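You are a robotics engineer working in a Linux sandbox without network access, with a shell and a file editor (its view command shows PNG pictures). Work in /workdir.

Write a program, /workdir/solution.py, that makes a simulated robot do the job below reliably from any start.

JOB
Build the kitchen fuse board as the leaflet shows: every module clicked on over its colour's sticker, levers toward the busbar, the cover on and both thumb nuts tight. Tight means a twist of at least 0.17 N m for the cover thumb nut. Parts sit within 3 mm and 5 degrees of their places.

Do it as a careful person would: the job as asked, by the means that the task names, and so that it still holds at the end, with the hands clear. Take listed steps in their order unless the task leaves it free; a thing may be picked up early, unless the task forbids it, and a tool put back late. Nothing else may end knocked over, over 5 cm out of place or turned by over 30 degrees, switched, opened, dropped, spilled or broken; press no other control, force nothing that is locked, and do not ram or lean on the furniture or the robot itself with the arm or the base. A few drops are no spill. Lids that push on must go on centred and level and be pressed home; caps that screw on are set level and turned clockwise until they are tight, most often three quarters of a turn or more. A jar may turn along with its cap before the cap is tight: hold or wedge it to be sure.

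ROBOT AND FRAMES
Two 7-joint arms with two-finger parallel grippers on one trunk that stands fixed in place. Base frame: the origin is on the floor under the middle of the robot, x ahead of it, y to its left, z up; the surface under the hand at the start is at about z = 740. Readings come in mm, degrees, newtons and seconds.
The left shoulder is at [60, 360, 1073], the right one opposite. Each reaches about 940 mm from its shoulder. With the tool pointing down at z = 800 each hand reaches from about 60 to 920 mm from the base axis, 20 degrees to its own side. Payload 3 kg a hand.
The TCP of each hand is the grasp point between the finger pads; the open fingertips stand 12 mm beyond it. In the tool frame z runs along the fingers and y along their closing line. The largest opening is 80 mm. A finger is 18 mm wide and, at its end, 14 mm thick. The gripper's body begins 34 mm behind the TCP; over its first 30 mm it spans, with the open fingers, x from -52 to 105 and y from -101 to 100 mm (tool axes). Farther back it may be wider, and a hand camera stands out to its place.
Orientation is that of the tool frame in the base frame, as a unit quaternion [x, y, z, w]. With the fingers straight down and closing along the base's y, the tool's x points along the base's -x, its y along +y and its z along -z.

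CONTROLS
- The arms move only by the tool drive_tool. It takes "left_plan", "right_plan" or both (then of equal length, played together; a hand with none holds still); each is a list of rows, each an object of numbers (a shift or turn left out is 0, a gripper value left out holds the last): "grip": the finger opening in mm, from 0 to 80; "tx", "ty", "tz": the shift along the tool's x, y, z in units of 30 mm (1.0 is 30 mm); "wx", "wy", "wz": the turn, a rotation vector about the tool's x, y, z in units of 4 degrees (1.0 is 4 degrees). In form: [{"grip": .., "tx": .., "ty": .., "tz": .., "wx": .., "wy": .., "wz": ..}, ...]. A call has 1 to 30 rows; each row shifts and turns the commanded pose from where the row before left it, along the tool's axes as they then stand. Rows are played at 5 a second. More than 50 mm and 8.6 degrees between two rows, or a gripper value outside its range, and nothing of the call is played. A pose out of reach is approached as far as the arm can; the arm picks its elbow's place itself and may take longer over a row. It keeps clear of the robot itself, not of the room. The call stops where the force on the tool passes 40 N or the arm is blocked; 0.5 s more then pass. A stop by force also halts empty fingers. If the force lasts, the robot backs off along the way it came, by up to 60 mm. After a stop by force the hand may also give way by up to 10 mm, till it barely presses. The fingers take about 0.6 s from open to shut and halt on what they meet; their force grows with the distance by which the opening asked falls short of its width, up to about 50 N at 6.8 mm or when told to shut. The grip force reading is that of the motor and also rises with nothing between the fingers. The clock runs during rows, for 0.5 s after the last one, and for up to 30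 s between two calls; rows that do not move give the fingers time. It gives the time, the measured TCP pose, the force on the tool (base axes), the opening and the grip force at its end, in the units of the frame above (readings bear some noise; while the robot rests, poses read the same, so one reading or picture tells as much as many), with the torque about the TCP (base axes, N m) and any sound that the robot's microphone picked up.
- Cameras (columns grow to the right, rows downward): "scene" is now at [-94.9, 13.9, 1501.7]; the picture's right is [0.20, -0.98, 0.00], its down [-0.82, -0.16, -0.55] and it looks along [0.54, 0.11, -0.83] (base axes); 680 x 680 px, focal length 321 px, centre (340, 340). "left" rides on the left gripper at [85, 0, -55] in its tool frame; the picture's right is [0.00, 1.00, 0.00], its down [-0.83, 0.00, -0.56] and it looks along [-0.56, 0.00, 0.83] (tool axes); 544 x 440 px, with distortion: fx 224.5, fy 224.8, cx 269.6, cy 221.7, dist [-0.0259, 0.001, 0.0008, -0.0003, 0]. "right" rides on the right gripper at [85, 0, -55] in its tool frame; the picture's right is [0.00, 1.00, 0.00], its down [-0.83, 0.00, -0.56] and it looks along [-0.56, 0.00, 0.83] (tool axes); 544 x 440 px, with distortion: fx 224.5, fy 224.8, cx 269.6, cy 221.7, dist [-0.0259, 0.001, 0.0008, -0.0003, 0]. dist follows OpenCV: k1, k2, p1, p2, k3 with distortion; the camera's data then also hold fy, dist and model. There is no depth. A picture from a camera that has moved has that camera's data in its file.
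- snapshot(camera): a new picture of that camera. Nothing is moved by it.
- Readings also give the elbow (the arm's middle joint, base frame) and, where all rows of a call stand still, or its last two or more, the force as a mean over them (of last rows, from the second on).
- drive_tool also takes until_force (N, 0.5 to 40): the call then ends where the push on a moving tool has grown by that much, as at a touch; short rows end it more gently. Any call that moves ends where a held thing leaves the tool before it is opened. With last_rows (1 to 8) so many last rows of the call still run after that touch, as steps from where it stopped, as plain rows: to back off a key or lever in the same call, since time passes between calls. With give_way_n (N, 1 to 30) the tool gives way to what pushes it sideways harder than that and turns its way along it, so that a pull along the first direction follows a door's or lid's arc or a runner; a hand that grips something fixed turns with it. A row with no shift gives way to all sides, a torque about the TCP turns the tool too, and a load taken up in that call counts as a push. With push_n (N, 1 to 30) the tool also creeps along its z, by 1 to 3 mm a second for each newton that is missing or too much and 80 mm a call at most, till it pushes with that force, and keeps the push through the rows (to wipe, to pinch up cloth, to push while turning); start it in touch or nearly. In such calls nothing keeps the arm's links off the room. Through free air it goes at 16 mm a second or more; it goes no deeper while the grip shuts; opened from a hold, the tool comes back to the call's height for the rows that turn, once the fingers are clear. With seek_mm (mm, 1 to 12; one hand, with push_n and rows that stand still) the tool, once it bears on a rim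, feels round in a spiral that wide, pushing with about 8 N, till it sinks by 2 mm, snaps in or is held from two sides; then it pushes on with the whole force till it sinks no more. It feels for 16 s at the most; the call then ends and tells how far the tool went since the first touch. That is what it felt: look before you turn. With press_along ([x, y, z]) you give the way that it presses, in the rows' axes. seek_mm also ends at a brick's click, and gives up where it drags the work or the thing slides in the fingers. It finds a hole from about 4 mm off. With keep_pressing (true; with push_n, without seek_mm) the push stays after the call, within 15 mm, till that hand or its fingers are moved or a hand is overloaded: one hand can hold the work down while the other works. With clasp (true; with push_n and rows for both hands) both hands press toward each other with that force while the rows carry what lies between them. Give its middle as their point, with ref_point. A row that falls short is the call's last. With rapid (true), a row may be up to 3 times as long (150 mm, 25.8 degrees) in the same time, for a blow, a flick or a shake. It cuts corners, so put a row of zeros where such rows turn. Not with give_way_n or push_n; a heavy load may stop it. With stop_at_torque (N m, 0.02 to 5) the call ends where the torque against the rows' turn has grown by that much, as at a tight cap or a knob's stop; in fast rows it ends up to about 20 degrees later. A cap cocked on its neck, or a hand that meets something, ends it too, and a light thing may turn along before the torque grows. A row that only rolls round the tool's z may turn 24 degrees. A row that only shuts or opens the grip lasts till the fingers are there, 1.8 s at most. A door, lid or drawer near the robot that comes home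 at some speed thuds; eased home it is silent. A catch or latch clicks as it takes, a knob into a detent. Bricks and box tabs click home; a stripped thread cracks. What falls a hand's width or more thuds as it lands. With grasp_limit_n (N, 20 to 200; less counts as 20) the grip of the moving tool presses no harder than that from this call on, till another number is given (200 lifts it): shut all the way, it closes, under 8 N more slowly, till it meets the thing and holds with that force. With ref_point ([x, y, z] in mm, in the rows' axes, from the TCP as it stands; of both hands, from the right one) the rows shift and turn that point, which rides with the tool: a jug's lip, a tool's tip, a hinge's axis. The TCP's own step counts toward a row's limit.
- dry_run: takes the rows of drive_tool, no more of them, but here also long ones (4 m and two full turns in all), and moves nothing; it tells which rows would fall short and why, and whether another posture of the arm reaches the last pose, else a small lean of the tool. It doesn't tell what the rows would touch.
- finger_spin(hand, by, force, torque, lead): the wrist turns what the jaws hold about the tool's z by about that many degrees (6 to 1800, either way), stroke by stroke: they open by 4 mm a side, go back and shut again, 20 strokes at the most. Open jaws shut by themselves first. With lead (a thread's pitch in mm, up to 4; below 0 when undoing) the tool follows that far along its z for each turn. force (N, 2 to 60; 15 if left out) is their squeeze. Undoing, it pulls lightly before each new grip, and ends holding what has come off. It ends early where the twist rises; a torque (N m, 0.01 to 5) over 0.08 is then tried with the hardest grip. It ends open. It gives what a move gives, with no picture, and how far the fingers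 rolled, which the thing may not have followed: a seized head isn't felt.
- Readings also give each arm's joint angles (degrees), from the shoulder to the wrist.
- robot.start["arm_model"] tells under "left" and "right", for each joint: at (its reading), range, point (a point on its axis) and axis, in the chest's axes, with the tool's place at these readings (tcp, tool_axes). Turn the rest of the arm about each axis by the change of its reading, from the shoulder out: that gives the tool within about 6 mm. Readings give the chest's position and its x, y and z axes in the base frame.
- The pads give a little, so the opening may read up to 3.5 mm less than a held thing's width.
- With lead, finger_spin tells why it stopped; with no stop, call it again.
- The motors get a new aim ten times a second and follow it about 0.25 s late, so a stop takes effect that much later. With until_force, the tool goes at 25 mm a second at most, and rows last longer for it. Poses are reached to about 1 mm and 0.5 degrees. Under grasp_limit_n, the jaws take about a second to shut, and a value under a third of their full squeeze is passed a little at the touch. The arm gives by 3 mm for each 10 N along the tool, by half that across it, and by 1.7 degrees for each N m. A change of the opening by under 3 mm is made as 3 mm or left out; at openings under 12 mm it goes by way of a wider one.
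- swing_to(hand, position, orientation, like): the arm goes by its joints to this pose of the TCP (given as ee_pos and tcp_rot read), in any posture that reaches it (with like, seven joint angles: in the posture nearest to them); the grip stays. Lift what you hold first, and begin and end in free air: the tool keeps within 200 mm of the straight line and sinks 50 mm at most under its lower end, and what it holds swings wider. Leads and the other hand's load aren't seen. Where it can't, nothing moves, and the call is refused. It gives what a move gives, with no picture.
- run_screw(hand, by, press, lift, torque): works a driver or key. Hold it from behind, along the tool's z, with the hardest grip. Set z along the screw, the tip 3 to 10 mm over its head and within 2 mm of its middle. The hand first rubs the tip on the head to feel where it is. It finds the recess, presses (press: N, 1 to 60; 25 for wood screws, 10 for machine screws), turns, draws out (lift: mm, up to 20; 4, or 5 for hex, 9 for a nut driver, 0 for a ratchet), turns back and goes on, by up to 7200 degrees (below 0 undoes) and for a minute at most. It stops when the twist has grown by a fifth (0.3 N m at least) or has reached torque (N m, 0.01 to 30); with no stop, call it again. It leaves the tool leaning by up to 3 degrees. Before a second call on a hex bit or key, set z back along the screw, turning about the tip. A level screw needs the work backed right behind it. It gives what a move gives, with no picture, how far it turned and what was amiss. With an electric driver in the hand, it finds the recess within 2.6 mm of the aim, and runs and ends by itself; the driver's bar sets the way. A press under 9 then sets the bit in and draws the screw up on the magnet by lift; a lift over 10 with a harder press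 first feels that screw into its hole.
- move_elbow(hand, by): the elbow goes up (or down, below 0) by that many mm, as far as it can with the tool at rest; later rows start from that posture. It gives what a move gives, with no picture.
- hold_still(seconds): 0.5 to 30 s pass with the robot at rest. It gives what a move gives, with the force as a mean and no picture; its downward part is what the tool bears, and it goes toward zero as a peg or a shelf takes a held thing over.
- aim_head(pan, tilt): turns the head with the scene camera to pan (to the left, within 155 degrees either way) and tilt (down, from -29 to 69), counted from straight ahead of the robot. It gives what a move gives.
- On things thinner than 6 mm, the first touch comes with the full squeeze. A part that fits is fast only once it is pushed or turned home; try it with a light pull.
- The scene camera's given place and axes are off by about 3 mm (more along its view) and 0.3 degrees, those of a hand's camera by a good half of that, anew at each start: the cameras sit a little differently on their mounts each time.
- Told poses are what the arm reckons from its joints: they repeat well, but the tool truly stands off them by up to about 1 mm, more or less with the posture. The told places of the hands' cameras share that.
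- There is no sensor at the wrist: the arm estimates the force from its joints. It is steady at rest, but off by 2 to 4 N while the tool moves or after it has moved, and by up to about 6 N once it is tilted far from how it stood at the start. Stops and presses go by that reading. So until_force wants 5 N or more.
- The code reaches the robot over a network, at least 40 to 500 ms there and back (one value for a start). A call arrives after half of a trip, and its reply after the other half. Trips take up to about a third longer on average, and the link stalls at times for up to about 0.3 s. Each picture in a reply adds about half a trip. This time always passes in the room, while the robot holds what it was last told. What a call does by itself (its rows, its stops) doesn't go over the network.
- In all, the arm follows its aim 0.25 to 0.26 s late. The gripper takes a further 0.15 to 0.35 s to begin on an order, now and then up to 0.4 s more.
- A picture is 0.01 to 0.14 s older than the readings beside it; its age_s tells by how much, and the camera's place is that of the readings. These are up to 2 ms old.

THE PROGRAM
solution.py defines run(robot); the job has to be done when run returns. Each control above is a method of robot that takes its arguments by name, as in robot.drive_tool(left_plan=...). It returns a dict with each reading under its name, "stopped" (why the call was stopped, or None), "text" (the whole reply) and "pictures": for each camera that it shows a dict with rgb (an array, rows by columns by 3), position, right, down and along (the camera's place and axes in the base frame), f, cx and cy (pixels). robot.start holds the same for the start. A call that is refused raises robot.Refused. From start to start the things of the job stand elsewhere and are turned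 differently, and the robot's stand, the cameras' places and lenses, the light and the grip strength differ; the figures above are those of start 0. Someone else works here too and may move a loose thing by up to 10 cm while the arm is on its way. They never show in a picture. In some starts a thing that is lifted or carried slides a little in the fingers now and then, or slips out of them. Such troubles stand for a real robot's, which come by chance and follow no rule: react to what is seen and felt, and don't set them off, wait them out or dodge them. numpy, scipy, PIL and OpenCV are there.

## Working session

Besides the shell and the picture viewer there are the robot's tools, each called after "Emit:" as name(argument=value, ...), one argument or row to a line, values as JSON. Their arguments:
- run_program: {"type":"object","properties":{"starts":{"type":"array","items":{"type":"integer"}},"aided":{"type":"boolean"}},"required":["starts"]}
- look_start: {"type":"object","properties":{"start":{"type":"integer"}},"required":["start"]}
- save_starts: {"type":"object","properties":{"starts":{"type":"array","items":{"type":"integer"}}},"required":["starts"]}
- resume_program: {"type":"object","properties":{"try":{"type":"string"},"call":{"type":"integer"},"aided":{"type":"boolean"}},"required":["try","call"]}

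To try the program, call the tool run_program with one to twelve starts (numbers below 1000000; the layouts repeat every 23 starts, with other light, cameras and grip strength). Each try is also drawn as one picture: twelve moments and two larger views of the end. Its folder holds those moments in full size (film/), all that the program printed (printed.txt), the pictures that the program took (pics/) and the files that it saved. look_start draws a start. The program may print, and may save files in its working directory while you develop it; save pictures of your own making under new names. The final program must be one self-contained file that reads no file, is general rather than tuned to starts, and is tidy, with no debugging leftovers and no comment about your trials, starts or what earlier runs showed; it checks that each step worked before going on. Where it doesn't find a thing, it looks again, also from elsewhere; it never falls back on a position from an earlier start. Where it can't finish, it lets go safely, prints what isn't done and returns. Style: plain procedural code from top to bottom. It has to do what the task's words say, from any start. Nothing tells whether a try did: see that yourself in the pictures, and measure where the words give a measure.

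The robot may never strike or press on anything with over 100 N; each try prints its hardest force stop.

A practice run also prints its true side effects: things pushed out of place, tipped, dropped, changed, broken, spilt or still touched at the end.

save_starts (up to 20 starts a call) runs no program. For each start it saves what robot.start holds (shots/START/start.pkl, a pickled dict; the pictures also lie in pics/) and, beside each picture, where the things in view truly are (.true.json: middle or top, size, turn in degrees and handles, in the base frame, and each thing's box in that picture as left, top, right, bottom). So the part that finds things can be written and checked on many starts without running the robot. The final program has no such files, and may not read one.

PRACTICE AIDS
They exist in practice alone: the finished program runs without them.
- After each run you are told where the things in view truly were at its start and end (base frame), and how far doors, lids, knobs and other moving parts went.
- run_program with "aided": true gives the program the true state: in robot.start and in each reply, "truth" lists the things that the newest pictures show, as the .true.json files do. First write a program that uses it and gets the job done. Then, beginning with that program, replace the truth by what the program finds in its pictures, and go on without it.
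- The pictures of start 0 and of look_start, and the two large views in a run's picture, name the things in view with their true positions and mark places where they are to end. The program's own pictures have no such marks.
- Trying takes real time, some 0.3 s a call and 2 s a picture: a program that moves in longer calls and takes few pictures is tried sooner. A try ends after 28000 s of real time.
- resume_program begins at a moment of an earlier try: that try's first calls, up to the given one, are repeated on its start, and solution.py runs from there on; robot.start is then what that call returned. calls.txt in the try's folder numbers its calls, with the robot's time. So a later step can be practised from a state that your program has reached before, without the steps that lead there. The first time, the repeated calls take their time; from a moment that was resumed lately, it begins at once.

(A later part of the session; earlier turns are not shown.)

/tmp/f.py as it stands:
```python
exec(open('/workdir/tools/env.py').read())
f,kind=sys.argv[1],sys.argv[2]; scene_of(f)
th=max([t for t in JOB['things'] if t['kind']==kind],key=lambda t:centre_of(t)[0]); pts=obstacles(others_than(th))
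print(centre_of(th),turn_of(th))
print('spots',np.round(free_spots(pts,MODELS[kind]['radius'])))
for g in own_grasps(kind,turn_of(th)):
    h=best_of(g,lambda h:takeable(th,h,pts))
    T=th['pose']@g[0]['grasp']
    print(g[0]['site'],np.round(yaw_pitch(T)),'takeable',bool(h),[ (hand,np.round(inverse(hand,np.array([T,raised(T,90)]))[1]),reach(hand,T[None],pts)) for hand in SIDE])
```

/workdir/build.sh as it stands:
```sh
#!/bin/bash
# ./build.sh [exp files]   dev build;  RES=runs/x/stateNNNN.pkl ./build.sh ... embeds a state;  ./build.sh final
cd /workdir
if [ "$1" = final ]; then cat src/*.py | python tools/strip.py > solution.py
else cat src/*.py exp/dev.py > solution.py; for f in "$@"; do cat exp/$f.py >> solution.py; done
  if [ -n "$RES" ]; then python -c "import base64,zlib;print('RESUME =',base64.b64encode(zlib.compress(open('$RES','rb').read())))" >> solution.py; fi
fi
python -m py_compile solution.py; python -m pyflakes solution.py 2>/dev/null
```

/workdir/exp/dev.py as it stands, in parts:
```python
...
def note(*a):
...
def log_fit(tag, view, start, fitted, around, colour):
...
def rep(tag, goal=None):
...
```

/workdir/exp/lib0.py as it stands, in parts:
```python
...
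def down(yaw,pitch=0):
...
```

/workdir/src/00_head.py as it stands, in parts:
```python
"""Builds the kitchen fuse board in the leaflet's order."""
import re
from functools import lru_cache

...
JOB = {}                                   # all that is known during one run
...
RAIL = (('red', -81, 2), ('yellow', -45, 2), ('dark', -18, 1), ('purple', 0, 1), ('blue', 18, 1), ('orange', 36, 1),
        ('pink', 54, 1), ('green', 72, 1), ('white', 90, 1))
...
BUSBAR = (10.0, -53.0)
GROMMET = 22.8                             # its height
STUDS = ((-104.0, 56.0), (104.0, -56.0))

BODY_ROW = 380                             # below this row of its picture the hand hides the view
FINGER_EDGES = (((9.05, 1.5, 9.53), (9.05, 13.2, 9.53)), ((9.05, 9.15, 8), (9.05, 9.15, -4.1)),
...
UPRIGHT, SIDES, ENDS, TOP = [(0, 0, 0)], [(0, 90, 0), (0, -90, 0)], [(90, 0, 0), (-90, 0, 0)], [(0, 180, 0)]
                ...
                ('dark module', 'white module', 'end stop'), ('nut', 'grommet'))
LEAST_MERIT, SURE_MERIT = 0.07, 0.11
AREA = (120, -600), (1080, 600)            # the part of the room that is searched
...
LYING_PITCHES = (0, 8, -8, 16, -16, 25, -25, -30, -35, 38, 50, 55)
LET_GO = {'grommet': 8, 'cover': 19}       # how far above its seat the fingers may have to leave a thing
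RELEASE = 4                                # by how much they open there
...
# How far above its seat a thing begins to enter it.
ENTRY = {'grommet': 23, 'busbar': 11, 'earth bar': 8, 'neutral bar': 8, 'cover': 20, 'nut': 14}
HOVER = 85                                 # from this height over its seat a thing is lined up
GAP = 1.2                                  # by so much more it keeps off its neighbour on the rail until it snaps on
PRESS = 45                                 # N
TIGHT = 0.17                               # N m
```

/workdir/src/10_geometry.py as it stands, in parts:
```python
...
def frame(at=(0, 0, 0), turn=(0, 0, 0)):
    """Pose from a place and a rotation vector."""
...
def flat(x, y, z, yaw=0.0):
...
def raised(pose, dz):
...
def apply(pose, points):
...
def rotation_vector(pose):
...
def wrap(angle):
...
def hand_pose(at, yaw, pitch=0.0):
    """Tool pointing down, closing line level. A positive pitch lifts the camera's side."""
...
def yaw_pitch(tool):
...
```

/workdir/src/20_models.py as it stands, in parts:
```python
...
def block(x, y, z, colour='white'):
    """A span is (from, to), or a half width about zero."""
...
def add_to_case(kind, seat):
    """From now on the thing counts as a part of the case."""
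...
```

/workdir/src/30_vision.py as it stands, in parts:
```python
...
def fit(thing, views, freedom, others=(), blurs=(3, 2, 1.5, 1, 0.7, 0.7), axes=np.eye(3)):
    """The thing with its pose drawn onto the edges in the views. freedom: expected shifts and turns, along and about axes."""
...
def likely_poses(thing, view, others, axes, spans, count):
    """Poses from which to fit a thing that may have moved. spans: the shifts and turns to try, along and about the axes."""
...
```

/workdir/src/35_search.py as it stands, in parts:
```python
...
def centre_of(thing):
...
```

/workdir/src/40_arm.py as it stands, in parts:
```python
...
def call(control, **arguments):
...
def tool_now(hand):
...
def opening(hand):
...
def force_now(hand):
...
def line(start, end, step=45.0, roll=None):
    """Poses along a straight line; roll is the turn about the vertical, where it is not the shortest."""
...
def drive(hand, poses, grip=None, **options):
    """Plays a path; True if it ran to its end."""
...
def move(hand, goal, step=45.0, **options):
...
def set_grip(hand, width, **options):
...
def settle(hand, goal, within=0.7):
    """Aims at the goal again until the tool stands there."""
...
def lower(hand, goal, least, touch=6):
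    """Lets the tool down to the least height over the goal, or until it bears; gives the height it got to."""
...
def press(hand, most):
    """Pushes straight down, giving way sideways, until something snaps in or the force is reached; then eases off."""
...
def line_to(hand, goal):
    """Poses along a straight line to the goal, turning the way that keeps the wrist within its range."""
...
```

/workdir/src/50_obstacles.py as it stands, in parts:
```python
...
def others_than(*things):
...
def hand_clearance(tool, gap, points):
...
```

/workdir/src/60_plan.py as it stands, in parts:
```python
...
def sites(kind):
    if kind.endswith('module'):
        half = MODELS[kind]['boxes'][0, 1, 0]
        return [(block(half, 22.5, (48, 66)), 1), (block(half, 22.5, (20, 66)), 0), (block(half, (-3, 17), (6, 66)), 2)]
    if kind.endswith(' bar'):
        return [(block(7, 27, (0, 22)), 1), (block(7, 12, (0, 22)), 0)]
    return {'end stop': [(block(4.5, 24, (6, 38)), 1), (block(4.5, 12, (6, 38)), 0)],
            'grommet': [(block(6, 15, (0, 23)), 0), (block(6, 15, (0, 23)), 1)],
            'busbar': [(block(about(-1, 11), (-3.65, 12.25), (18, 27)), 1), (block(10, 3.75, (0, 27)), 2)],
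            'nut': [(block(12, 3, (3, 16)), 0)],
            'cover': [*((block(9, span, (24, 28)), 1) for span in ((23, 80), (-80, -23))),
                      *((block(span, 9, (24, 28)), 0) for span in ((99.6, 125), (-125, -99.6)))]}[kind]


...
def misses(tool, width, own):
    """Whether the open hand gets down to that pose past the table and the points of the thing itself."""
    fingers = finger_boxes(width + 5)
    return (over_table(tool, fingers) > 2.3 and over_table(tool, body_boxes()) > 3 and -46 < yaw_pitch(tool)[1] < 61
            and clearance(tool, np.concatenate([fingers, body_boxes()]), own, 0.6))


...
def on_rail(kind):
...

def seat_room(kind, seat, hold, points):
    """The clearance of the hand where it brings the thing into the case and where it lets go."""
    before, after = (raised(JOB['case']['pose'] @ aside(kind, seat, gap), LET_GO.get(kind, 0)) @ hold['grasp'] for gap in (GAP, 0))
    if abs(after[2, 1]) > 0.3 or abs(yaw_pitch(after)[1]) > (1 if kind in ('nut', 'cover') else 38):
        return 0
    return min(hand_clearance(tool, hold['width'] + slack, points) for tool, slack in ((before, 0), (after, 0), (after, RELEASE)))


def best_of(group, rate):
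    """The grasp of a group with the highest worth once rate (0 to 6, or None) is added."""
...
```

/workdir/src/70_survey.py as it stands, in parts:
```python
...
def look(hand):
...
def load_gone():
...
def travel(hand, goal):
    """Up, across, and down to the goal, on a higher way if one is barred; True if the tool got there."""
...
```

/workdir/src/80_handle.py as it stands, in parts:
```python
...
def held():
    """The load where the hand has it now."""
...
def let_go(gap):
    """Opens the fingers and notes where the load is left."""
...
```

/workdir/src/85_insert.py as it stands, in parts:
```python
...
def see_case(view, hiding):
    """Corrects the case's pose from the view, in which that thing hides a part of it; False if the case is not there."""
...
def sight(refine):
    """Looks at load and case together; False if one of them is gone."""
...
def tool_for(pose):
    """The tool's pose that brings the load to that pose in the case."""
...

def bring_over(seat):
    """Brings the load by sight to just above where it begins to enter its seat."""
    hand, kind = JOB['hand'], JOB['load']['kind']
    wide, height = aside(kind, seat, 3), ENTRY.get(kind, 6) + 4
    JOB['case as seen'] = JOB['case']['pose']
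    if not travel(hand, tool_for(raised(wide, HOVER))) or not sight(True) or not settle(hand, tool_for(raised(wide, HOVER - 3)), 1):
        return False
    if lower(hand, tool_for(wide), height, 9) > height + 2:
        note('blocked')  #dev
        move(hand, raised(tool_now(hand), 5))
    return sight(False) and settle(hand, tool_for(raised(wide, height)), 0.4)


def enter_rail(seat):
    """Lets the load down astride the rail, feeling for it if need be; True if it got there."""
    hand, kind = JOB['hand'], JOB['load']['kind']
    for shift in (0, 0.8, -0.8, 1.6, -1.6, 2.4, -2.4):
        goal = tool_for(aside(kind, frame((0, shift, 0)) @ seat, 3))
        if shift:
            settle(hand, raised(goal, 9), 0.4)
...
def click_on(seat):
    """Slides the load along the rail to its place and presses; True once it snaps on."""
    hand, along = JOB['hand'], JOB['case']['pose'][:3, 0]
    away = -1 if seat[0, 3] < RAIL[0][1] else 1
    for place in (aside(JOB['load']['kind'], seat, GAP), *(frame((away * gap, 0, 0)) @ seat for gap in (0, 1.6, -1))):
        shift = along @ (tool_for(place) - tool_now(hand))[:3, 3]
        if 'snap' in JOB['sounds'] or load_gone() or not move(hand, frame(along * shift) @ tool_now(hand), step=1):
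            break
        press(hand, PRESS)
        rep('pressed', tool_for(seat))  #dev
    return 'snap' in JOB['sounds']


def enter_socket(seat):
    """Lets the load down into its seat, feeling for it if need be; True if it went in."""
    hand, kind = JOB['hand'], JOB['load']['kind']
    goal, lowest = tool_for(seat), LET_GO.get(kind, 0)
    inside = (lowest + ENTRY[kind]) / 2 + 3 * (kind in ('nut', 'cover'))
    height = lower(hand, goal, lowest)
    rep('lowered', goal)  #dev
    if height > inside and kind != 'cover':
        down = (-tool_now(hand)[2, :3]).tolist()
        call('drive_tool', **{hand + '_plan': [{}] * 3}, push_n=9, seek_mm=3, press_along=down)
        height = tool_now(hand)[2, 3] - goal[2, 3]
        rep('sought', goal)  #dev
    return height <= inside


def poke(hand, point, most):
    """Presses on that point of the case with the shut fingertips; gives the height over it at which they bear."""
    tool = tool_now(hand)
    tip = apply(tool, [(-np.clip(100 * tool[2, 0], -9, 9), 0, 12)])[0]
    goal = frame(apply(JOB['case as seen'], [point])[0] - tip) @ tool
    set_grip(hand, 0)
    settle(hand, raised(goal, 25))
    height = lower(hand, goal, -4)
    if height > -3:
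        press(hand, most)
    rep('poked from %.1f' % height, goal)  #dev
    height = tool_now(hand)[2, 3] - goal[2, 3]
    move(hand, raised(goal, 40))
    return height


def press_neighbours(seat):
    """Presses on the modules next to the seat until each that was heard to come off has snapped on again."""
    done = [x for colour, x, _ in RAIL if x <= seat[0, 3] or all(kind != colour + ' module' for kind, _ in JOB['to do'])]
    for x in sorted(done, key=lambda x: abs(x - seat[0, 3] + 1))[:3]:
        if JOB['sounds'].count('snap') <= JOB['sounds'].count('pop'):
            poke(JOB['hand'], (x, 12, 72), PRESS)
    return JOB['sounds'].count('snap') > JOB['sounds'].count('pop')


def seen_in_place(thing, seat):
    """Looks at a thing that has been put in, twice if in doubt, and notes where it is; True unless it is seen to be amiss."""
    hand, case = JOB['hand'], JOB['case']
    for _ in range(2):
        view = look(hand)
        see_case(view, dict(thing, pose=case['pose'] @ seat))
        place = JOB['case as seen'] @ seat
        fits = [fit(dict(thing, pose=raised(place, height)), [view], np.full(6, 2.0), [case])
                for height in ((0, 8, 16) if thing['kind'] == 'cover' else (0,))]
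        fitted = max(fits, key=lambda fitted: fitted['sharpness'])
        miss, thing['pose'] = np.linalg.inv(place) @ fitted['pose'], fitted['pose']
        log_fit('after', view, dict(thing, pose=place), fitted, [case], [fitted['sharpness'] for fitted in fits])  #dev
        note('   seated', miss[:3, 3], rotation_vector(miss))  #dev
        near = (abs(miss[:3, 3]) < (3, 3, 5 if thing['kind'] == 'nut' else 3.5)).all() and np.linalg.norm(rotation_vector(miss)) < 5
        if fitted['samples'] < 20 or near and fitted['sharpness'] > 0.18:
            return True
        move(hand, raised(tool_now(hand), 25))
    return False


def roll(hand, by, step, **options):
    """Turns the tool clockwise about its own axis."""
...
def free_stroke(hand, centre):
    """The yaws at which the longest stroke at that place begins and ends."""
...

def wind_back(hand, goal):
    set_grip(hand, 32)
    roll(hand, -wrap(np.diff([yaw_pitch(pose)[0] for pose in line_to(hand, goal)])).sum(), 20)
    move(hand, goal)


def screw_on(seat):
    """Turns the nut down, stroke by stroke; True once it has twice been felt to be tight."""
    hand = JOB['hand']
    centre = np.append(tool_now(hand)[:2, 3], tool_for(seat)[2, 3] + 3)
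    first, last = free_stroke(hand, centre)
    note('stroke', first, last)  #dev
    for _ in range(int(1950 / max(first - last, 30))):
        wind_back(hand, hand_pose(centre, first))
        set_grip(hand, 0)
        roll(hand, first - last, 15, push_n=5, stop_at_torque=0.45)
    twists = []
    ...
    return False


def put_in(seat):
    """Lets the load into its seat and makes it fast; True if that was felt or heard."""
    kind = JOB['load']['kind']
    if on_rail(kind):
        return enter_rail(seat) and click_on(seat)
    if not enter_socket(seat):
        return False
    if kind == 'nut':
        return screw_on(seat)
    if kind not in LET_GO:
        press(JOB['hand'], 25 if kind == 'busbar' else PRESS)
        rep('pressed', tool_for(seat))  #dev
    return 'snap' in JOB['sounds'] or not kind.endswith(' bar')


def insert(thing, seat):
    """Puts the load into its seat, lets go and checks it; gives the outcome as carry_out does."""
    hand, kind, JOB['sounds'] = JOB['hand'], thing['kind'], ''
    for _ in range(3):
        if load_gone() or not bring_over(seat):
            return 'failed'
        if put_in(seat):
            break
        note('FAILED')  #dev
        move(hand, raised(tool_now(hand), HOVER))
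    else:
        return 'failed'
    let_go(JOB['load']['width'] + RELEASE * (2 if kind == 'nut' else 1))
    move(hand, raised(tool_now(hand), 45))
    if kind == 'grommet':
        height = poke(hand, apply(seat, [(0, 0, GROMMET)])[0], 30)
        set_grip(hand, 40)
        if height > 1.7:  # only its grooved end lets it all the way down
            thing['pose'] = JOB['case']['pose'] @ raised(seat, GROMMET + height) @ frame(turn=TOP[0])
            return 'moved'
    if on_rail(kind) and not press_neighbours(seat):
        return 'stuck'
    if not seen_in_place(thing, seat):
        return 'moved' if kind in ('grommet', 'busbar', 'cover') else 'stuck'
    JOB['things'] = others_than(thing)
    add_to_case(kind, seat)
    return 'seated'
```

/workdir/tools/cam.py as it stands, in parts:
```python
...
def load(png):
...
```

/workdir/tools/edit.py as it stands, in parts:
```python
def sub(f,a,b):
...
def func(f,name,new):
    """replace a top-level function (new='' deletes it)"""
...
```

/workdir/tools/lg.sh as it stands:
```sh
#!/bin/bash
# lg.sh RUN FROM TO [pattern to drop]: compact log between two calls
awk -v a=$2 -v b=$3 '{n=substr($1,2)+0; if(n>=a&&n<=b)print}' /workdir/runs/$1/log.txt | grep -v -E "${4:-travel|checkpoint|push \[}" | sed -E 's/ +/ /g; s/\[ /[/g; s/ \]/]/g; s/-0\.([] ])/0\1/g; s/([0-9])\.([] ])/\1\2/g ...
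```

```bash
cd /workdir && cat tools/edit.py && cat > /tmp/ed1.py <<'EOF'
exec(open('tools/edit.py').read())
H='src/00_head.py'; I='src/85_insert.py'; P='src/60_plan.py'
sub(H,'import re\n','')
sub(H,'LEAST_MERIT, SURE_MERIT = 0.07, 0.11','LEAST_MERIT, SURE_MERIT = 0.035, 0.11')
sub(H,"LET_GO = {'grommet': 8, 'cover': 19}       # how","LET_GO = {'grommet': 8, 'cover': 31}       # how")
sub(H,"'cover': 20, 'nut': 14}","'cover': 29, 'nut': 14}")
sub(H,"GROMMET = 22.8                             # its height\n","GROMMET, COVER, NUT = 22.8, 28, 16         # their heights\nMODULE_TOP = 72                            # over the table, once on the rail\n")
sub(H,"BODY_ROW = 380 ","FINGERTIP = 12                             # beyond the TCP\nBODY_ROW = 380 ")
sub(P,"""'cover': [*((block(9, span, (24, 28)), 1) for span in ((23, 80), (-80, -23))),
                      *((block(span, 9, (24, 28)), 0) for span in ((99.6, 125), (-125, -99.6)))]}[kind]""",
"""'cover': [*((block(9, span, (16, 28)), 1) for span in ((23, 80), (-80, -23))),
                      *((block(span, 9, (16, 28)), 0) for span in ((99.6, 125), (-125, -99.6)))]}[kind]""")
sub(P,"own, 0.6))","own, 1.5) == 1.5)")
func(P,'seat_room','''def seat_room(kind, seat, hold, points):
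    """The clearance of the hand where it brings the thing into the case and where it lets go. A leaning hand needs more."""
    before, after = (raised(JOB['case']['pose'] @ aside(kind, seat, gap), LET_GO.get(kind, 0)) @ hold['grasp'] for gap in (GAP, 0))
    pitch = abs(yaw_pitch(after)[1])
    if abs(after[2, 1]) > 0.3 or pitch > (1 if kind in ('nut', 'cover') else 38):
        return 0
    room = min(hand_clearance(tool, hold['width'] + slack, points) for tool, slack in ((before, 0), (after, 0), (after, RELEASE)))
    return room if room >= 1.5 or pitch < 10 else 0
''')
func(P,'aside','''def outward(seat):
    """The way along the rail that leads away from what is on it already."""
    return -1 if seat[0, 3] < RAIL[0][1] else 1


def aside(kind, seat, gap):
    """The seat, moved along the rail away from the neighbour that is on it already."""
    if kind == 'end stop':
        gap = 1.0 if seat[0, 3] > 0 else -0.4
    return frame((gap * (on_rail(kind) and kind != 'red module'), 0, 0)) @ seat
''')
func(I,'bring_over','''def bring_over(seat):
    """Brings the load by sight to just above where it begins to enter its seat, on a way that keeps off its neighbours."""
    hand, kind = JOB['hand'], JOB['load']['kind']
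    place, least, height = aside(kind, seat, 3), ENTRY.get(kind, 6) + 4, HOVER - 3
    wide = frame((2 * outward(seat), 2.5, 0)) @ place if on_rail(kind) else place
    JOB['case as seen'] = JOB['case']['pose']
    if not travel(hand, tool_for(raised(wide, HOVER))):
        return False
    for _ in range(3):
        if not sight(True) or not settle(hand, tool_for(raised(wide, height)), 1):
            break
        height = lower(hand, tool_for(wide), least, 9)
        if height < least + 2:
            return sight(False) and settle(hand, tool_for(raised(place, least)), 0.4)
        note('blocked', height)  #dev
        height += 15
        move(hand, raised(tool_now(hand), 15))
    return False
''')
sub(I,"""    away = -1 if seat[0, 3] < RAIL[0][1] else 1
""","")
sub(I,"frame((away * gap, 0, 0))","frame((outward(seat) * gap, 0, 0))")
func(I,'enter_socket','''def seek(hand, width):
    """Feels round in a spiral for a way down."""
    call('drive_tool', **{hand + '_plan': [{}] * 3}, push_n=9, seek_mm=width, press_along=(-tool_now(hand)[2, :3]).tolist())


def enter_socket(seat):
    """Lets the load down into its seat, feeling for it if need be; True if it went in. A nut has to rest on its thread."""
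    hand, kind = JOB['hand'], JOB['load']['kind']
    goal, lowest = tool_for(seat), 1 if kind == 'nut' else LET_GO.get(kind, 0)
    inside = (lowest + ENTRY[kind]) / 2 + 3 * (kind == 'nut')
    if lower(hand, goal, lowest) > inside:
        rep('lowered', goal)  #dev
        seek(hand, 3)
    rep('entered', goal)  #dev
    x, y, height = (tool_now(hand) - goal)[:3, 3]
    return height <= inside and (kind != 'nut' or height > 4 and np.hypot(x, y) < 4)


def hang_cover(seat):
    """Brings the cover down until the finger in its window is just above the modules, from where it is to sink onto the studs."""
    hand, goal = JOB['hand'], tool_for(seat)
    least = MODULE_TOP + 1.5 + FINGERTIP - (seat @ JOB['load']['grasp'])[2, 3]
    settle(hand, raised(goal, max(least, lower(hand, goal, least))), 0.35)
    rep('hung', goal)  #dev
    return not load_gone()
''')
sub(I,"apply(tool, [(-np.clip(100 * tool[2, 0], -9, 9), 0, 12)])[0]","apply(tool, [(-np.clip(100 * tool[2, 0], -9, 9), 0, FINGERTIP)])[0]")
sub(I,"(x, 12, 72), PRESS)","(x, 12, MODULE_TOP), PRESS)")
func(I,'seen_in_place','''def seen_in_place(thing, seat, fast):
    """Looks at a thing that has been put in, twice if in doubt, and notes where it is. One felt to be fast has the benefit of the doubt."""
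    hand, case = JOB['hand'], JOB['case']
    for _ in range(2):
        view = look(hand)
        see_case(view, dict(thing, pose=case['pose'] @ seat))
        place = JOB['case as seen'] @ seat
        fitted = fit(dict(thing, pose=place), [view], np.full(6, 2.0), [case])
        miss, thing['pose'] = np.linalg.inv(place) @ fitted['pose'], fitted['pose']
        log_fit('after', view, dict(thing, pose=place), fitted, [case], [])  #dev
        note('   seated', miss[:3, 3], rotation_vector(miss))  #dev
        near = (abs(miss[:3, 3]) < (3, 3, 5 if thing['kind'] == 'nut' else 3.5)).all() and np.linalg.norm(rotation_vector(miss)) < 5
        if fitted['samples'] < 20 or near and fitted['sharpness'] > 0.18:
            return True
        move(hand, raised(tool_now(hand), 25))
    return fast and fitted['sharpness'] < 0.4


def cover_on_case(thing, seat):
    """The pose, in the case, at which the cover is seen to lie on it, or None."""
    view, case, shifts = look(JOB['hand']), JOB['case'], np.arange(-15, 15.1, 1.5)
    see_case(view, dict(thing, pose=case['pose'] @ raised(seat, 8)))
    place = JOB['case as seen'] @ seat
    starts = [raised(place, height) for height in (0, 8, 17)]
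    starts += likely_poses(dict(thing, pose=starts[2]), view, [case], case['pose'][:3, :3], (shifts, shifts, [0], [0], [0], shifts / 2), 3)
    fits = [fit(dict(thing, pose=pose), [view], np.array([2, 2, 3, 3, 2, 1]), [case], axes=case['pose'][:3, :3]) for pose in starts]
    fitted = max(fits, key=lambda fitted: fitted['sharpness'])
    log_fit('cover', view, dict(thing, pose=place), fitted, [case], [fitted['sharpness'] for fitted in fits])  #dev
    return np.linalg.inv(JOB['case as seen']) @ fitted['pose'] if fitted['sharpness'] > 0.3 else None


def press_cover(thing, seat, yaw):
    """Bears on the cover at both sides of its window, and slides it into line if it has caught on the modules; True once it is down."""
    hand, bearing_on = JOB['hand'], hand_pose((0, 0, COVER + FINGERTIP), yaw)
    set_grip(hand, 70)
    for _ in range(5):
        lies = cover_on_case(thing, seat) if travel(hand, JOB['case']['pose'] @ raised(seat, 75) @ bearing_on) else None
        if lies is None:
            break
        note('   cover lies', lies[:3, 3] - seat[:3, 3], rotation_vector(lies))  #dev
        start, goal = (JOB['case as seen'] @ pose @ bearing_on for pose in (flat(*lies[:2, 3], seat[2, 3], rotation_vector(lies)[2]), seat))
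        settle(hand, raised(start, 35))
        height = lower(hand, start, -4, 8)
        rep('bears', goal)  #dev
        if height > 3:
            drive(hand, line(tool_now(hand), raised(goal, height), 0.7), push_n=8)
            rep('slid', goal)  #dev
            seek(hand, 3)
            rep('sought', goal)  #dev
        height = tool_now(hand)[2, 3] - goal[2, 3]
        move(hand, raised(tool_now(hand), 60))
        if abs(height) <= 3:
            return True
    return False
''')
func(I,'wind_back','''def wind_back(hand, goal):
    """Turns the open fingers back round the nut."""
    roll(hand, -wrap(np.diff([yaw_pitch(pose)[0] for pose in line_to(hand, goal)])).sum(), 20)
    move(hand, goal)


def ease_off(hand, gap):
    """Opens the fingers; gives the force and the twist that the tool is rid of."""
    before = np.append(force_now(hand), JOB['reply'][hand + '_wrist_torque'][2])
    set_grip(hand, gap)
    change = before - np.append(force_now(hand), JOB['reply'][hand + '_wrist_torque'][2])
    return change[:3], change[3]
''')
func(I,'screw_on','''def screw_on(centre, width):
    """Turns the nut down, stroke by stroke; True once two strokes running have met a firm twist."""
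    hand, turned, twists = JOB['hand'], 0, [0, 0]
    first, last = free_stroke(hand, centre)
    note('stroke', first, last)  #dev
    for _ in range(60):
        wind_back(hand, hand_pose(centre, first))
        set_grip(hand, 0)
        gripped, yaw = abs(opening(hand) - width) < 3.5, yaw_pitch(tool_now(hand))[0]
        if gripped:
            by, step = (50, 3) if twists[-1] > TIGHT / 2 and JOB.get('halted') else (max(first - last, 30), 8)
            roll(hand, by, step, stop_at_torque=2 * TIGHT, **({'push_n': 5} if turned < 400 else {}))
            JOB['halted'] = bool(JOB['reply']['stopped'])
            turned += (yaw - yaw_pitch(tool_now(hand))[0] + 20) % 360 - 20
        pull, twist = ease_off(hand, width + 2 * RELEASE)
        twists.append(twist)
        note('   turned %d twist %.2f' % (turned, twist), 'pull', pull, 'halted', JOB.get('halted'))  #dev
        centre = centre + np.append(np.clip(0.08 * pull[:2], -1, 1), 0)
        if not gripped or turned > 3600 or min(twists[-2:]) > 1.3 * TIGHT:
            break
    return min(twists[-2:]) > 1.3 * TIGHT
''')
func(I,'put_in','''def put_in(seat):
    """Lets the load into its seat and presses it home if it is to snap in; True if that was felt or heard."""
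    kind = JOB['load']['kind']
    if on_rail(kind):
        return enter_rail(seat) and click_on(seat)
    if kind == 'cover':
        return hang_cover(seat)
    if not enter_socket(seat):
        return False
    if kind.endswith('bar'):
        press(JOB['hand'], 25 if kind == 'busbar' else PRESS)
        rep('pressed', tool_for(seat))  #dev
    return 'snap' in JOB['sounds'] or not kind.endswith(' bar')


def bring_in(seat):
    """Tries up to three times to get the load into its seat."""
    for _ in range(3):
        if load_gone() or not bring_over(seat):
            break
        if put_in(seat):
            return True
        note('FAILED')  #dev
        move(JOB['hand'], raised(tool_now(JOB['hand']), HOVER))
    return False
''')
func(I,'insert','''def insert(thing, seat):
    """Puts the load into its seat, lets go, makes it fast and checks it; gives the outcome as carry_out does."""
    hand, kind, load, JOB['sounds'] = JOB['hand'], thing['kind'], JOB['load'], ''
    if not bring_in(seat) and not (kind == 'cover' and load_gone()):
        return 'failed'
    middle = centre_of(held())
    let_go(load['width'] + RELEASE * {'nut': 2, 'cover': 3}.get(kind, 1))
    if kind == 'nut' and not screw_on(np.append(middle[:2], (JOB['case as seen'] @ seat)[2, 3] + NUT + 3), load['width']):
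        return 'stuck'
    move(hand, raised(tool_now(hand), 45))
    if kind == 'cover' and not press_cover(thing, seat, yaw_pitch(load['grasp'])[0].round(-1)):
        return 'failed'
    if kind == 'grommet':
        height = poke(hand, apply(seat, [(0, 0, GROMMET)])[0], 30)
        set_grip(hand, 40)
        if height > 1.7:  # only its grooved end lets it all the way down
            thing['pose'] = JOB['case']['pose'] @ raised(seat, GROMMET + height) @ frame(turn=TOP[0])
            return 'moved'
    if on_rail(kind) and not press_neighbours(seat):
        return 'stuck'
    loose = kind in ('grommet', 'busbar')
    if not seen_in_place(thing, seat, not loose):
        return 'moved' if loose else 'stuck'
    JOB['things'] = others_than(thing)
    add_to_case(kind, seat)
    return 'seated'
''')
EOF
python /tmp/ed1.py && RES=runs/026_start49/state0972.pkl ./build.sh && grep -n "^def " src/85_insert.py | wc -l; cat tools/tplan.py
```

```text
def sub(f,a,b):
    s=open(f).read(); assert s.count(a)==1,(f,a,s.count(a)); open(f,'w').write(s.replace(a,b))
def func(f,name,new):
    """replace a top-level function (new='' deletes it)"""
    import re
    s=open(f).read(); m=re.search(r'^def %s\(.*?(?=^\S|\Z)'%name,s,re.S|re.M); assert m,(f,name)
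    tail=s[m.end():]; open(f,'w').write(s[:m.start()]+(new.strip('\n')+('\n\n\n' if tail else '\n') if new else '')+tail)
exec(open('/workdir/tools/env.py').read())
for f in sys.argv[2:]:
    scene_of(f); T0=time.time(); s=f.split('start')[1]; total=0; low=[]
    build_model('case',kind_blocks()['case'])
    for kind,seats in steps():
        out=[]; t0=time.time()
        for k in range(8):
            c=next_move(kind,seats)
            if not c: out.append('NO PLAN'); th=next((t for t in JOB['things'] if t['kind']==kind),None); break
            th,o=c; total+=1
            JOB['hand']=o['hand']; a=yaw_pitch(th['pose']@o['grasp']); b=yaw_pitch(o['goal']@o['grasp'])
            out.append(('' if th['kind']==kind else 'CLEAR '+th['kind']+' ')+'%s s%d %s y%d p%d>y%d p%d g%d w%.0f'%(o['hand'][0],o['site'],o['grasp'][:3,3].round(0).astype(int),*np.round(a),*np.round(b),o['gap']-o['width'],o['worth'])+('' if 'seat' in o else ' @%d,%d'%tuple(o['goal'][:2,3])))
            th['pose']=o['goal']
            if 'seat' in o: break
        if th: JOB['things']=others_than(th)
        add_to_case(kind,seats[0])
        if sys.argv[1]=='v' or len(out)>3 or 'NO PLAN' in out: print(s,' %-13s %.1fs'%(kind,time.time()-t0),' | '.join(out))
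        elif 'CLEAR' in ''.join(out): low.append(kind)
    print(s,'total',round(time.time()-T0),'moves',total,'clearing for',low)
```

Emit:
resume_program(
  try="026_start49",
  call=972,
)

```text
start 49: the program ran to its end; ended at 2258 s after 471 calls; force stops 0; side effects: none; picture: runs/027_start49/film.png
truly, at the start (base frame, mm): fuse board case middle [569.0, -14.0, 776.0], turned -178.0 degrees; cable entry grommet middle [519.0, 223.0, 751.0], turned -28.0 degrees; cable entry grommet middle [241.0, -46.0, 751.0], turned -118.0 degrees; cable entry grommet middle [300.0, -34.0, 751.0], turned 13.0 degrees; yellow busbar middle [253.0, 152.0, 753.0], turned 60.0 degrees; fuse board cover middle [570.0, -207.0, 754.0], turned 180.0 degrees; red isolator middle [389.0, -269.0, 758.0], turned 105.0 degrees; yellow safety trip middle [318.0, -110.0, 758.0], turned -158.0 degrees; black hob breaker middle [792.0, -31.0, 777.0], turned -173.0 degrees; purple oven breaker middle [754.0, -221.0, 777.0], turned -172.0 degrees; blue worktop breaker middle [408.0, -159.0, 777.0], turned -179.0 degrees; orange washer breaker middle [734.0, 63.0, 777.0], turned -173.0 degrees; pink fridge breaker middle [814.0, -199.0, 777.0], turned 147.0 degrees; green lighting breaker middle [745.0, -74.0, 777.0], turned 175.0 degrees; blanking module middle [812.0, 162.0, 749.0], turned 3.0 degrees; rail end stop middle [871.0, -88.0, 759.0], turned -158.0 degrees
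truly, at the end (base frame, mm): fuse board case middle [568.0, -14.0, 776.0], turned -178.0 degrees; cable entry grommet middle [623.0, -91.0, 758.0], turned -178.0 degrees; cable entry grommet middle [571.0, -93.0, 758.0], turned 2.0 degrees; cable entry grommet middle [519.0, -94.0, 758.0], turned -178.0 degrees; fuse board cover middle [568.0, -14.0, 793.0], turned -178.0 degrees; red isolator middle [649.0, -11.0, 784.0], turned -178.0 degrees; yellow safety trip middle [613.0, -13.0, 783.0], turned -178.0 degrees; black hob breaker middle [586.0, -13.0, 783.0], turned -179.0 degrees; purple oven breaker middle [568.0, -14.0, 783.0], turned -179.0 degrees; blue worktop breaker middle [550.0, -15.0, 783.0], turned -178.0 degrees; orange washer breaker middle [532.0, -15.0, 783.0], turned -178.0 degrees; pink fridge breaker middle [515.0, -16.0, 784.0], turned -178.0 degrees; green lighting breaker middle [496.0, -16.0, 784.0], turned -178.0 degrees; blanking module middle [473.0, -17.0, 778.0], turned 2.0 degrees; cover thumb nut middle [347.0, 18.0, 752.0], turned 25.0 degrees; rail end stop middle [390.0, -9.0, 745.0], turned -142.0 degrees
1086 cover failed
survey 1133 ['cover'] 
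survey 1162 ['cover'] 
cover NO PLAN
1162 cover failed
survey 1191  
survey 1220  
cover NO PLAN
1220 cover failed
survey 1264  
survey 1293  
cover NO PLAN
1293 cover failed
survey 1337  
survey 1366  
cover NO PLAN
1366 cover failed
survey 1410  
survey 1439  
cover NO PLAN
1439 cover failed
Not done: cover, nut, nut
```

```bash
cd /workdir && W=230 tools/lg.sh 027_start49 972 1090; grep -n "end stop" runs/026_start49/log.txt | tail -12 | cut -c1-200
```

```text
[972] === cover [568.8 -205.7 755] left site 1 [0 -51.5 26.5] y-180 p-7 > y180 p-7 slack 9 worth 27 to [492.5 190]
[976] fit seen cover shift [0.9 -0.3 -1.4] turn [0.1 0.1 -0.1] sharp 0.67 n 434 [0.57, 0.57, 0.57]
[978] fit seen cover shift [-1.8 -0.8 -0.9] turn [0 0 0] sharp 0.61 n 320 [0.5, 0.5, 0.3]
[984] gripped 56.6 of 57.0 off [0.3 0.1 0.3]
[988] fit load cover shift [0.3 0 -0.5] turn [-0.1 0.5 0] sharp 0.53 n 176 [0.53, 0.54, 0.55, 0.54]
[992] set down at -0.5 over table 12.3 56.6
[994] === cover [492.2 189.9 754.1] left site 0 [0 51.5 29.5] y180 p0 > y-178 p0 slack 14 worth 19 SEAT
[999] fit seen cover shift [1.5 0.2 -0.2] turn [0.2 0.1 0] sharp 0.63 n 496 [0.56, 0.56, 0.56]
[1001] fit seen cover shift [0 -0.5 0.3] turn [0.2 0.1 0] sharp 0.59 n 409 [0.46, 0.46, 0.42]
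[1010] gripped 56.4 of 57.0 off [-1 0.1 0.9]
[1014] fit load cover shift [-0.3 -0.3 0] turn [0.6 0 0] sharp 0.47 n 283 [0.47, 0.48, 0.44, 0.44]
[1014] fit case case shift [-0.2 0 -0.4] turn [0.2 0.2 0] sharp 0.56 n 353 
[1020] fit load cover shift [0.1 -0.1 -0.2] turn [0.1 0.2 -0.1] sharp 0.52 n 239 [0.52, 0.53, 0.48, 0.48]
[1020] fit case case shift [0.2 -1.1 -0.8] turn [0 -0.1 0.3] sharp 0.37 n 258 
[1030] ## hung off [-0.2 0 25.9] turn [0 -0.2 0] F [-0.1 0 -6.6] op 56.4
[1036] fit case case shift [-0.2 0.8 -0.9] turn [0 0.4 -0.4] sharp 0.66 n 759 
[1036] fit cover cover shift [-1.1 0.5 9.2] turn [0 3.9 0.3] sharp 0.70 n 352 [0.37, 0.7, 0.45, 0.32, 0.43, 0.38]
[1036] cover lies [2.1 -0.6 9.2] [-0.1 -3.9 0.3]
[1040] ## bears off [2 -0.2 10.7] turn [0 -0.1 0.3] F [-0.2 0.2 -1.6] op 69.4
[1041] ## slid off [0 0.4 10.7] turn [0 0 0.3] F [3.7 -0.8 9.7] op 69.4
[1042] ! {'push_n': 9, 'seek_mm': 3} ['the left tool went since the first touch: [-3.1, -0.5, 0.1]']
[1042] ## sought off [2.6 0.9 10.7] turn [-0.1 0.1 0.8] F [-2.1 2.9 7.3] op 69.1
[1046] fit case case shift [0.1 0 -0.8] turn [0 0.3 0] sharp 0.66 n 759 
[1046] fit cover cover shift [-1.7 -0.3 9.1] turn [0.1 3.9 0.2] sharp 0.67 n 331 [0.37, 0.67, 0.44, 0.43, 0.37, 0.41]
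[1046] cover lies [2.8 0.2 9.1] [-0.2 -3.9 0.2]
[1052] ## bears off [2.6 0.5 10.6] turn [0 0 0.2] F [-0.2 0.4 -0.6] op 69.4
[1053] ## slid off [0.1 1.3 10.5] turn [0 0 -0.2] F [2 -0.1 7.2] op 69.4
[1054] ! {'push_n': 9, 'seek_mm': 3} ['the left tool went since the first touch: [-0.4, 2.7, 0.0]']
[1054] ## sought off [0.3 -1.4 10.5] turn [0 0 -0.6] F [1.9 -0.8 7.1] op 69.4
[1058] fit case case shift [0.1 0.1 -0.6] turn [0 0.3 0] sharp 0.66 n 759 
[1058] fit cover cover shift [-0.5 0 8.9] turn [0.1 4 0.3] sharp 0.73 n 339 [0.36, 0.73, 0.46, 0.33, 0.41, 0.42]
[1058] cover lies [1.5 0 9] [-0.2 -4 0.3]
[1064] ## bears off [1.4 -0.2 10.4] turn [0 0 0.3] F [-0.5 -0.7 -1.3] op 69.4
[1065] ## slid off [0.3 0.9 10.3] turn [0 0 0.3] F [1.9 -2.8 8.2] op 69.4
[1066] ! {'push_n': 9, 'seek_mm': 3} ['the left tool went since the first touch: [0.2, 2.5, 0.1]']
[1066] ## sought off [0 -1.4 10.4] turn [0 -0.1 -0.9] F [2.1 0.1 6.7] op 69.4
[1070] fit case case shift [0 -0.3 -0.7] turn [0 0.3 0] sharp 0.66 n 759 
[1070] fit cover cover shift [0.2 0 9.2] turn [0.1 4 0.2] sharp 0.71 n 343 [0.36, 0.71, 0.46, 0.33, 0.41, 0.36]
[1070] cover lies [0.8 -0.1 9.2] [-0.2 -4 0.2]
[1074] ## bears off [0.8 0.4 10.4] turn [0 -0.2 0.1] F [-0.6 -0.2 -0.8] op 69.4
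[1075] ## slid off [0 0.9 10.4] turn [0 -0.1 0] F [2.1 -1.4 10.2] op 69.4
[1076] ! {'push_n': 9, 'seek_mm': 3} ['the left tool went since the first touch: [-0.2, 2.8, 0.0]']
[1076] ## sought off [0.1 -1.8 10.1] turn [0 -0.1 -1] F [1.6 0.1 7.3] op 69.4
[1080] fit case case shift [0.2 0.1 -0.6] turn [0 0.3 0] sharp 0.66 n 759 
[1080] fit cover cover shift [-0.5 0.1 9] turn [0.1 4 0.2] sharp 0.71 n 350 [0.38, 0.71, 0.53, 0.33, 0.41, 0.39]
[1080] cover lies [1.5 -0.1 9] [-0.2 -4 0.2]
[1083] ## bears off [1.1 0.6 10.4] turn [0 -0.1 0.5] F [-0.9 0.1 -1.9] op 69.4
[1084] ## slid off [0.5 0.9 10.3] turn [0 -0.1 0.2] F [2.8 -1.8 10.9] op 69.4
[1085] ! {'push_n': 9, 'seek_mm': 3} ['the left tool went since the first touch: [0.3, 3.0, 0.1]']
[1085] ## sought off [-0.1 -2 10.5] turn [0 0.3 -0.5] F [0.4 1 6] op 69.4
[1090] ! swing_to ['it found no way there; nothing moved']
[1090] swing refused [-16.7 -34.8 -0.3 113.3 -0.2 101.5 -17.1] [34.3 22.3 0 112.5 0 45.2 34.2] 61 False
472:[887 1286s]   fit load end stop shift [-0.5 -0.1  0.7] turn [-0.1  0.  -0. ] sharp 0.59 n 101 [0.59, 0.59, 0.58, 0.59]
474:[892 1293s] ===  end stop  [257.6  -0.3 759. ] right site 0 [-8.   0.  33.5] y30 p15 > y2 p15 slack 14 worth 15 SEAT
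477:[897 1311s]   fit seen end stop shift [ 1.5  0.5 -0.3] turn [ 0.  -0.  -0.2] sharp 0.35 n 128 [0.29, 0.29, 0.22]
478:[899 1312s]   fit seen end stop shift [ 0.7  0.  -0.6] turn [ 0.  -0.   0.8] sharp 0.34 n 148 [0.28, 0.28, 0.26]
482:[911 1329s]   fit load end stop shift [-0.2 -0.1 -0.2] turn [-0.1 -0.  -0. ] sharp 0.46 n 134 [0.46, 0.46, 0.49, 0.46]
493:[932 1353s]   fit after end stop shift [0. 0. 0.] turn [ 0. -0. -0.] sharp 0.00 n 0 [0.0]
495:[932 1353s] checkpoint end stop cpu 145
496:[932 1353s] ===  end stop  [896.5  91.8 758.1] left site 0 [-10.    0.   33.5] y178 p37 > y-178 p37 slack 14 worth 8 SEAT
500:[939 1371s]   fit seen end stop shift [ 0.9 -0.8 -0.2] turn [0.  0.  0.2] sharp 0.50 n 110 [0.41, 0.41, 0.41]
501:[941 1373s]   fit seen end stop shift [ 0.2 -0.3 -1. ] turn [-0.   0.1  0.1] sharp 0.52 n 125 [0.23, 0.23, 0.08]
505:[951 1387s]   fit load end stop shift [-0.3 -0.   0.4] turn [-0.1  0.2  0.1] sharp 0.57 n 121 [0.57, 0.51, 0.52, 0.59]
515:[972 1412s]   fit after end stop shift [ 0.1  0.1 -0.6] turn [ 0.  -0.   0.2] sharp 0.84 n 33 [0.84]
```

View /workdir/runs/027_start49/film.png

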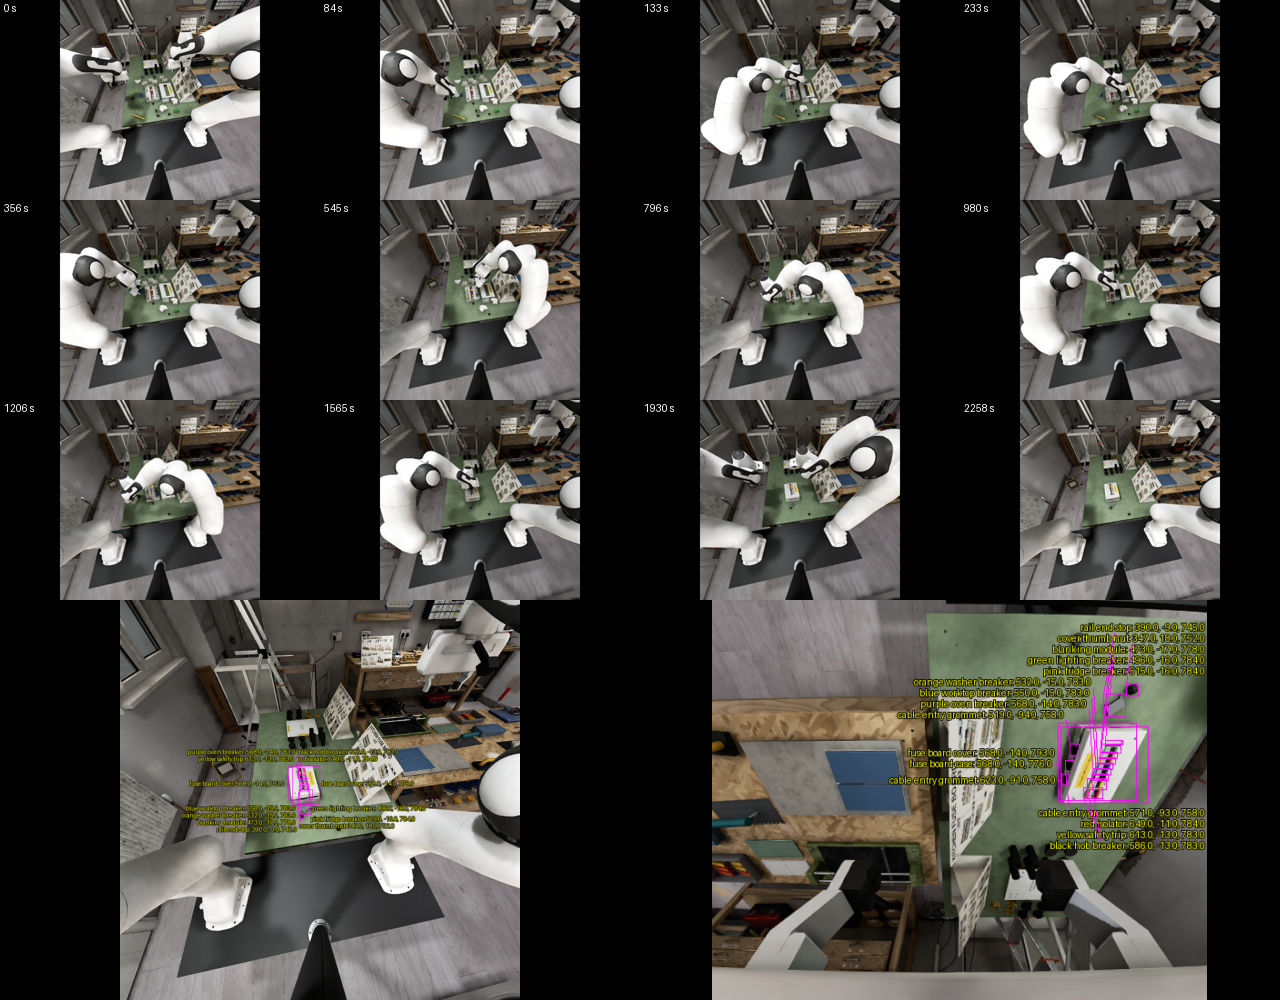

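```bash
cd /workdir && for s in 47 49 51 53 54 55 56 57 58; do echo "S$s: $(cat runs/026_start$s/printed.txt | head -6 | tr '\n' '|' | cut -c1-150) slides: $(grep 'fit load' runs/026_start$s/log.txt | sed -E 's/.*shift \[([^]]*)\].*/\1/' | awk '$3>3{n++}END{print n+0}')"; done; (export OMP_NUM_THREADS=1; nohup python -u tools/tplan.py q $(ls -d runs/01[047]_start* | grep -v -E "_start(46|0)$" | awk -F_start '!s[$2]++') > /tmp/tplan.txt 2>&1 &) ; ls view/scene*.pkl | wc -l
```

```text
S47: 1074 nut stuck|Not done: nut, nut| slides: 1
S49: The fuse board is built and both nuts are tight.| slides: 0
S51: 935 end stop failed|survey 974  |1247 nut stuck|Not done: nut| slides: 0
S53: 762 white module failed|survey 804  |842 white module failed|survey 886  |The fuse board is built and both nuts are tight.| slides: 0
S54: 656 blue module failed|survey 700  |The fuse board is built and both nuts are tight.| slides: 3
S55: 475 yellow module failed|survey 517  |974 end stop failed|survey 1016  |The fuse board is built and both nuts are tight.| slides: 0
S56: 142 grommet failed|survey 194  |1235 nut failed|survey 1277 ['nut'] |survey 1306 ['nut'] |1383 nut failed| slides: 0
S57: The fuse board is built and both nuts are tight.| slides: 1
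S58: 703 white module failed|survey 745  |1133 nut failed|survey 1175  |1184 nut failed|survey 1226  | slides: 1
24
```

```bash
cd /workdir && RES=runs/026_start57/state0911.pkl ./build.sh
```

```text
(no output)
```

Emit:
resume_program(
  try="026_start57",
  call=911,
)

```text
start 57: the program ran to its end; ended at 1440 s after 401 calls; force stops 0; side effects: none; picture: runs/028_start57/film.png
truly, at the start (base frame, mm): fuse board case middle [591.0, 124.0, 776.0], turned 98.0 degrees; cable entry grommet middle [258.0, -182.0, 751.0], turned -4.0 degrees; cable entry grommet middle [241.0, 80.0, 751.0], turned 86.0 degrees; cable entry grommet middle [296.0, 199.0, 751.0], turned 67.0 degrees; yellow busbar middle [388.0, 46.0, 753.0], turned 78.0 degrees; fuse board cover middle [572.0, -143.0, 754.0], turned -173.0 degrees; red isolator middle [354.0, -123.0, 777.0], turned 176.0 degrees; yellow safety trip middle [271.0, -100.0, 758.0], turned 96.0 degrees; black hob breaker middle [775.0, -152.0, 777.0], turned -148.0 degrees; purple oven breaker middle [911.0, -66.0, 777.0], turned -174.0 degrees; blue worktop breaker middle [403.0, -163.0, 777.0], turned -176.0 degrees; orange washer breaker middle [733.0, 139.0, 777.0], turned -159.0 degrees; pink fridge breaker middle [801.0, -26.0, 777.0], turned -176.0 degrees; green lighting breaker middle [733.0, 8.0, 777.0], turned -179.0 degrees; blanking module middle [787.0, 96.0, 773.0], turned -175.0 degrees; rail end stop middle [858.0, -16.0, 759.0], turned 157.0 degrees
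truly, at the end (base frame, mm): fuse board case middle [591.0, 123.0, 776.0], turned 98.0 degrees; cable entry grommet middle [506.0, 164.0, 758.0], turned 98.0 degrees; cable entry grommet middle [513.0, 112.0, 758.0], turned 98.0 degrees; cable entry grommet middle [521.0, 61.0, 758.0], turned 98.0 degrees; fuse board cover middle [592.0, 124.0, 784.0], turned 98.0 degrees; red isolator middle [603.0, 43.0, 783.0], turned 98.0 degrees; yellow safety trip middle [598.0, 79.0, 783.0], turned 98.0 degrees; black hob breaker middle [594.0, 106.0, 783.0], turned 98.0 degrees; purple oven breaker middle [591.0, 123.0, 783.0], turned 98.0 degrees; blue worktop breaker middle [589.0, 141.0, 783.0], turned 99.0 degrees; orange washer breaker middle [586.0, 159.0, 783.0], turned 99.0 degrees; pink fridge breaker middle [583.0, 177.0, 783.0], turned 98.0 degrees; green lighting breaker middle [581.0, 195.0, 783.0], turned 98.0 degrees; blanking module middle [578.0, 212.0, 779.0], turned -82.0 degrees; rail end stop middle [576.0, 226.0, 765.0], turned 98.0 degrees; cover thumb nut middle [551.0, 12.0, 812.0], turned -154.0 degrees
1309 nut stuck
Not done: nut, nut
```

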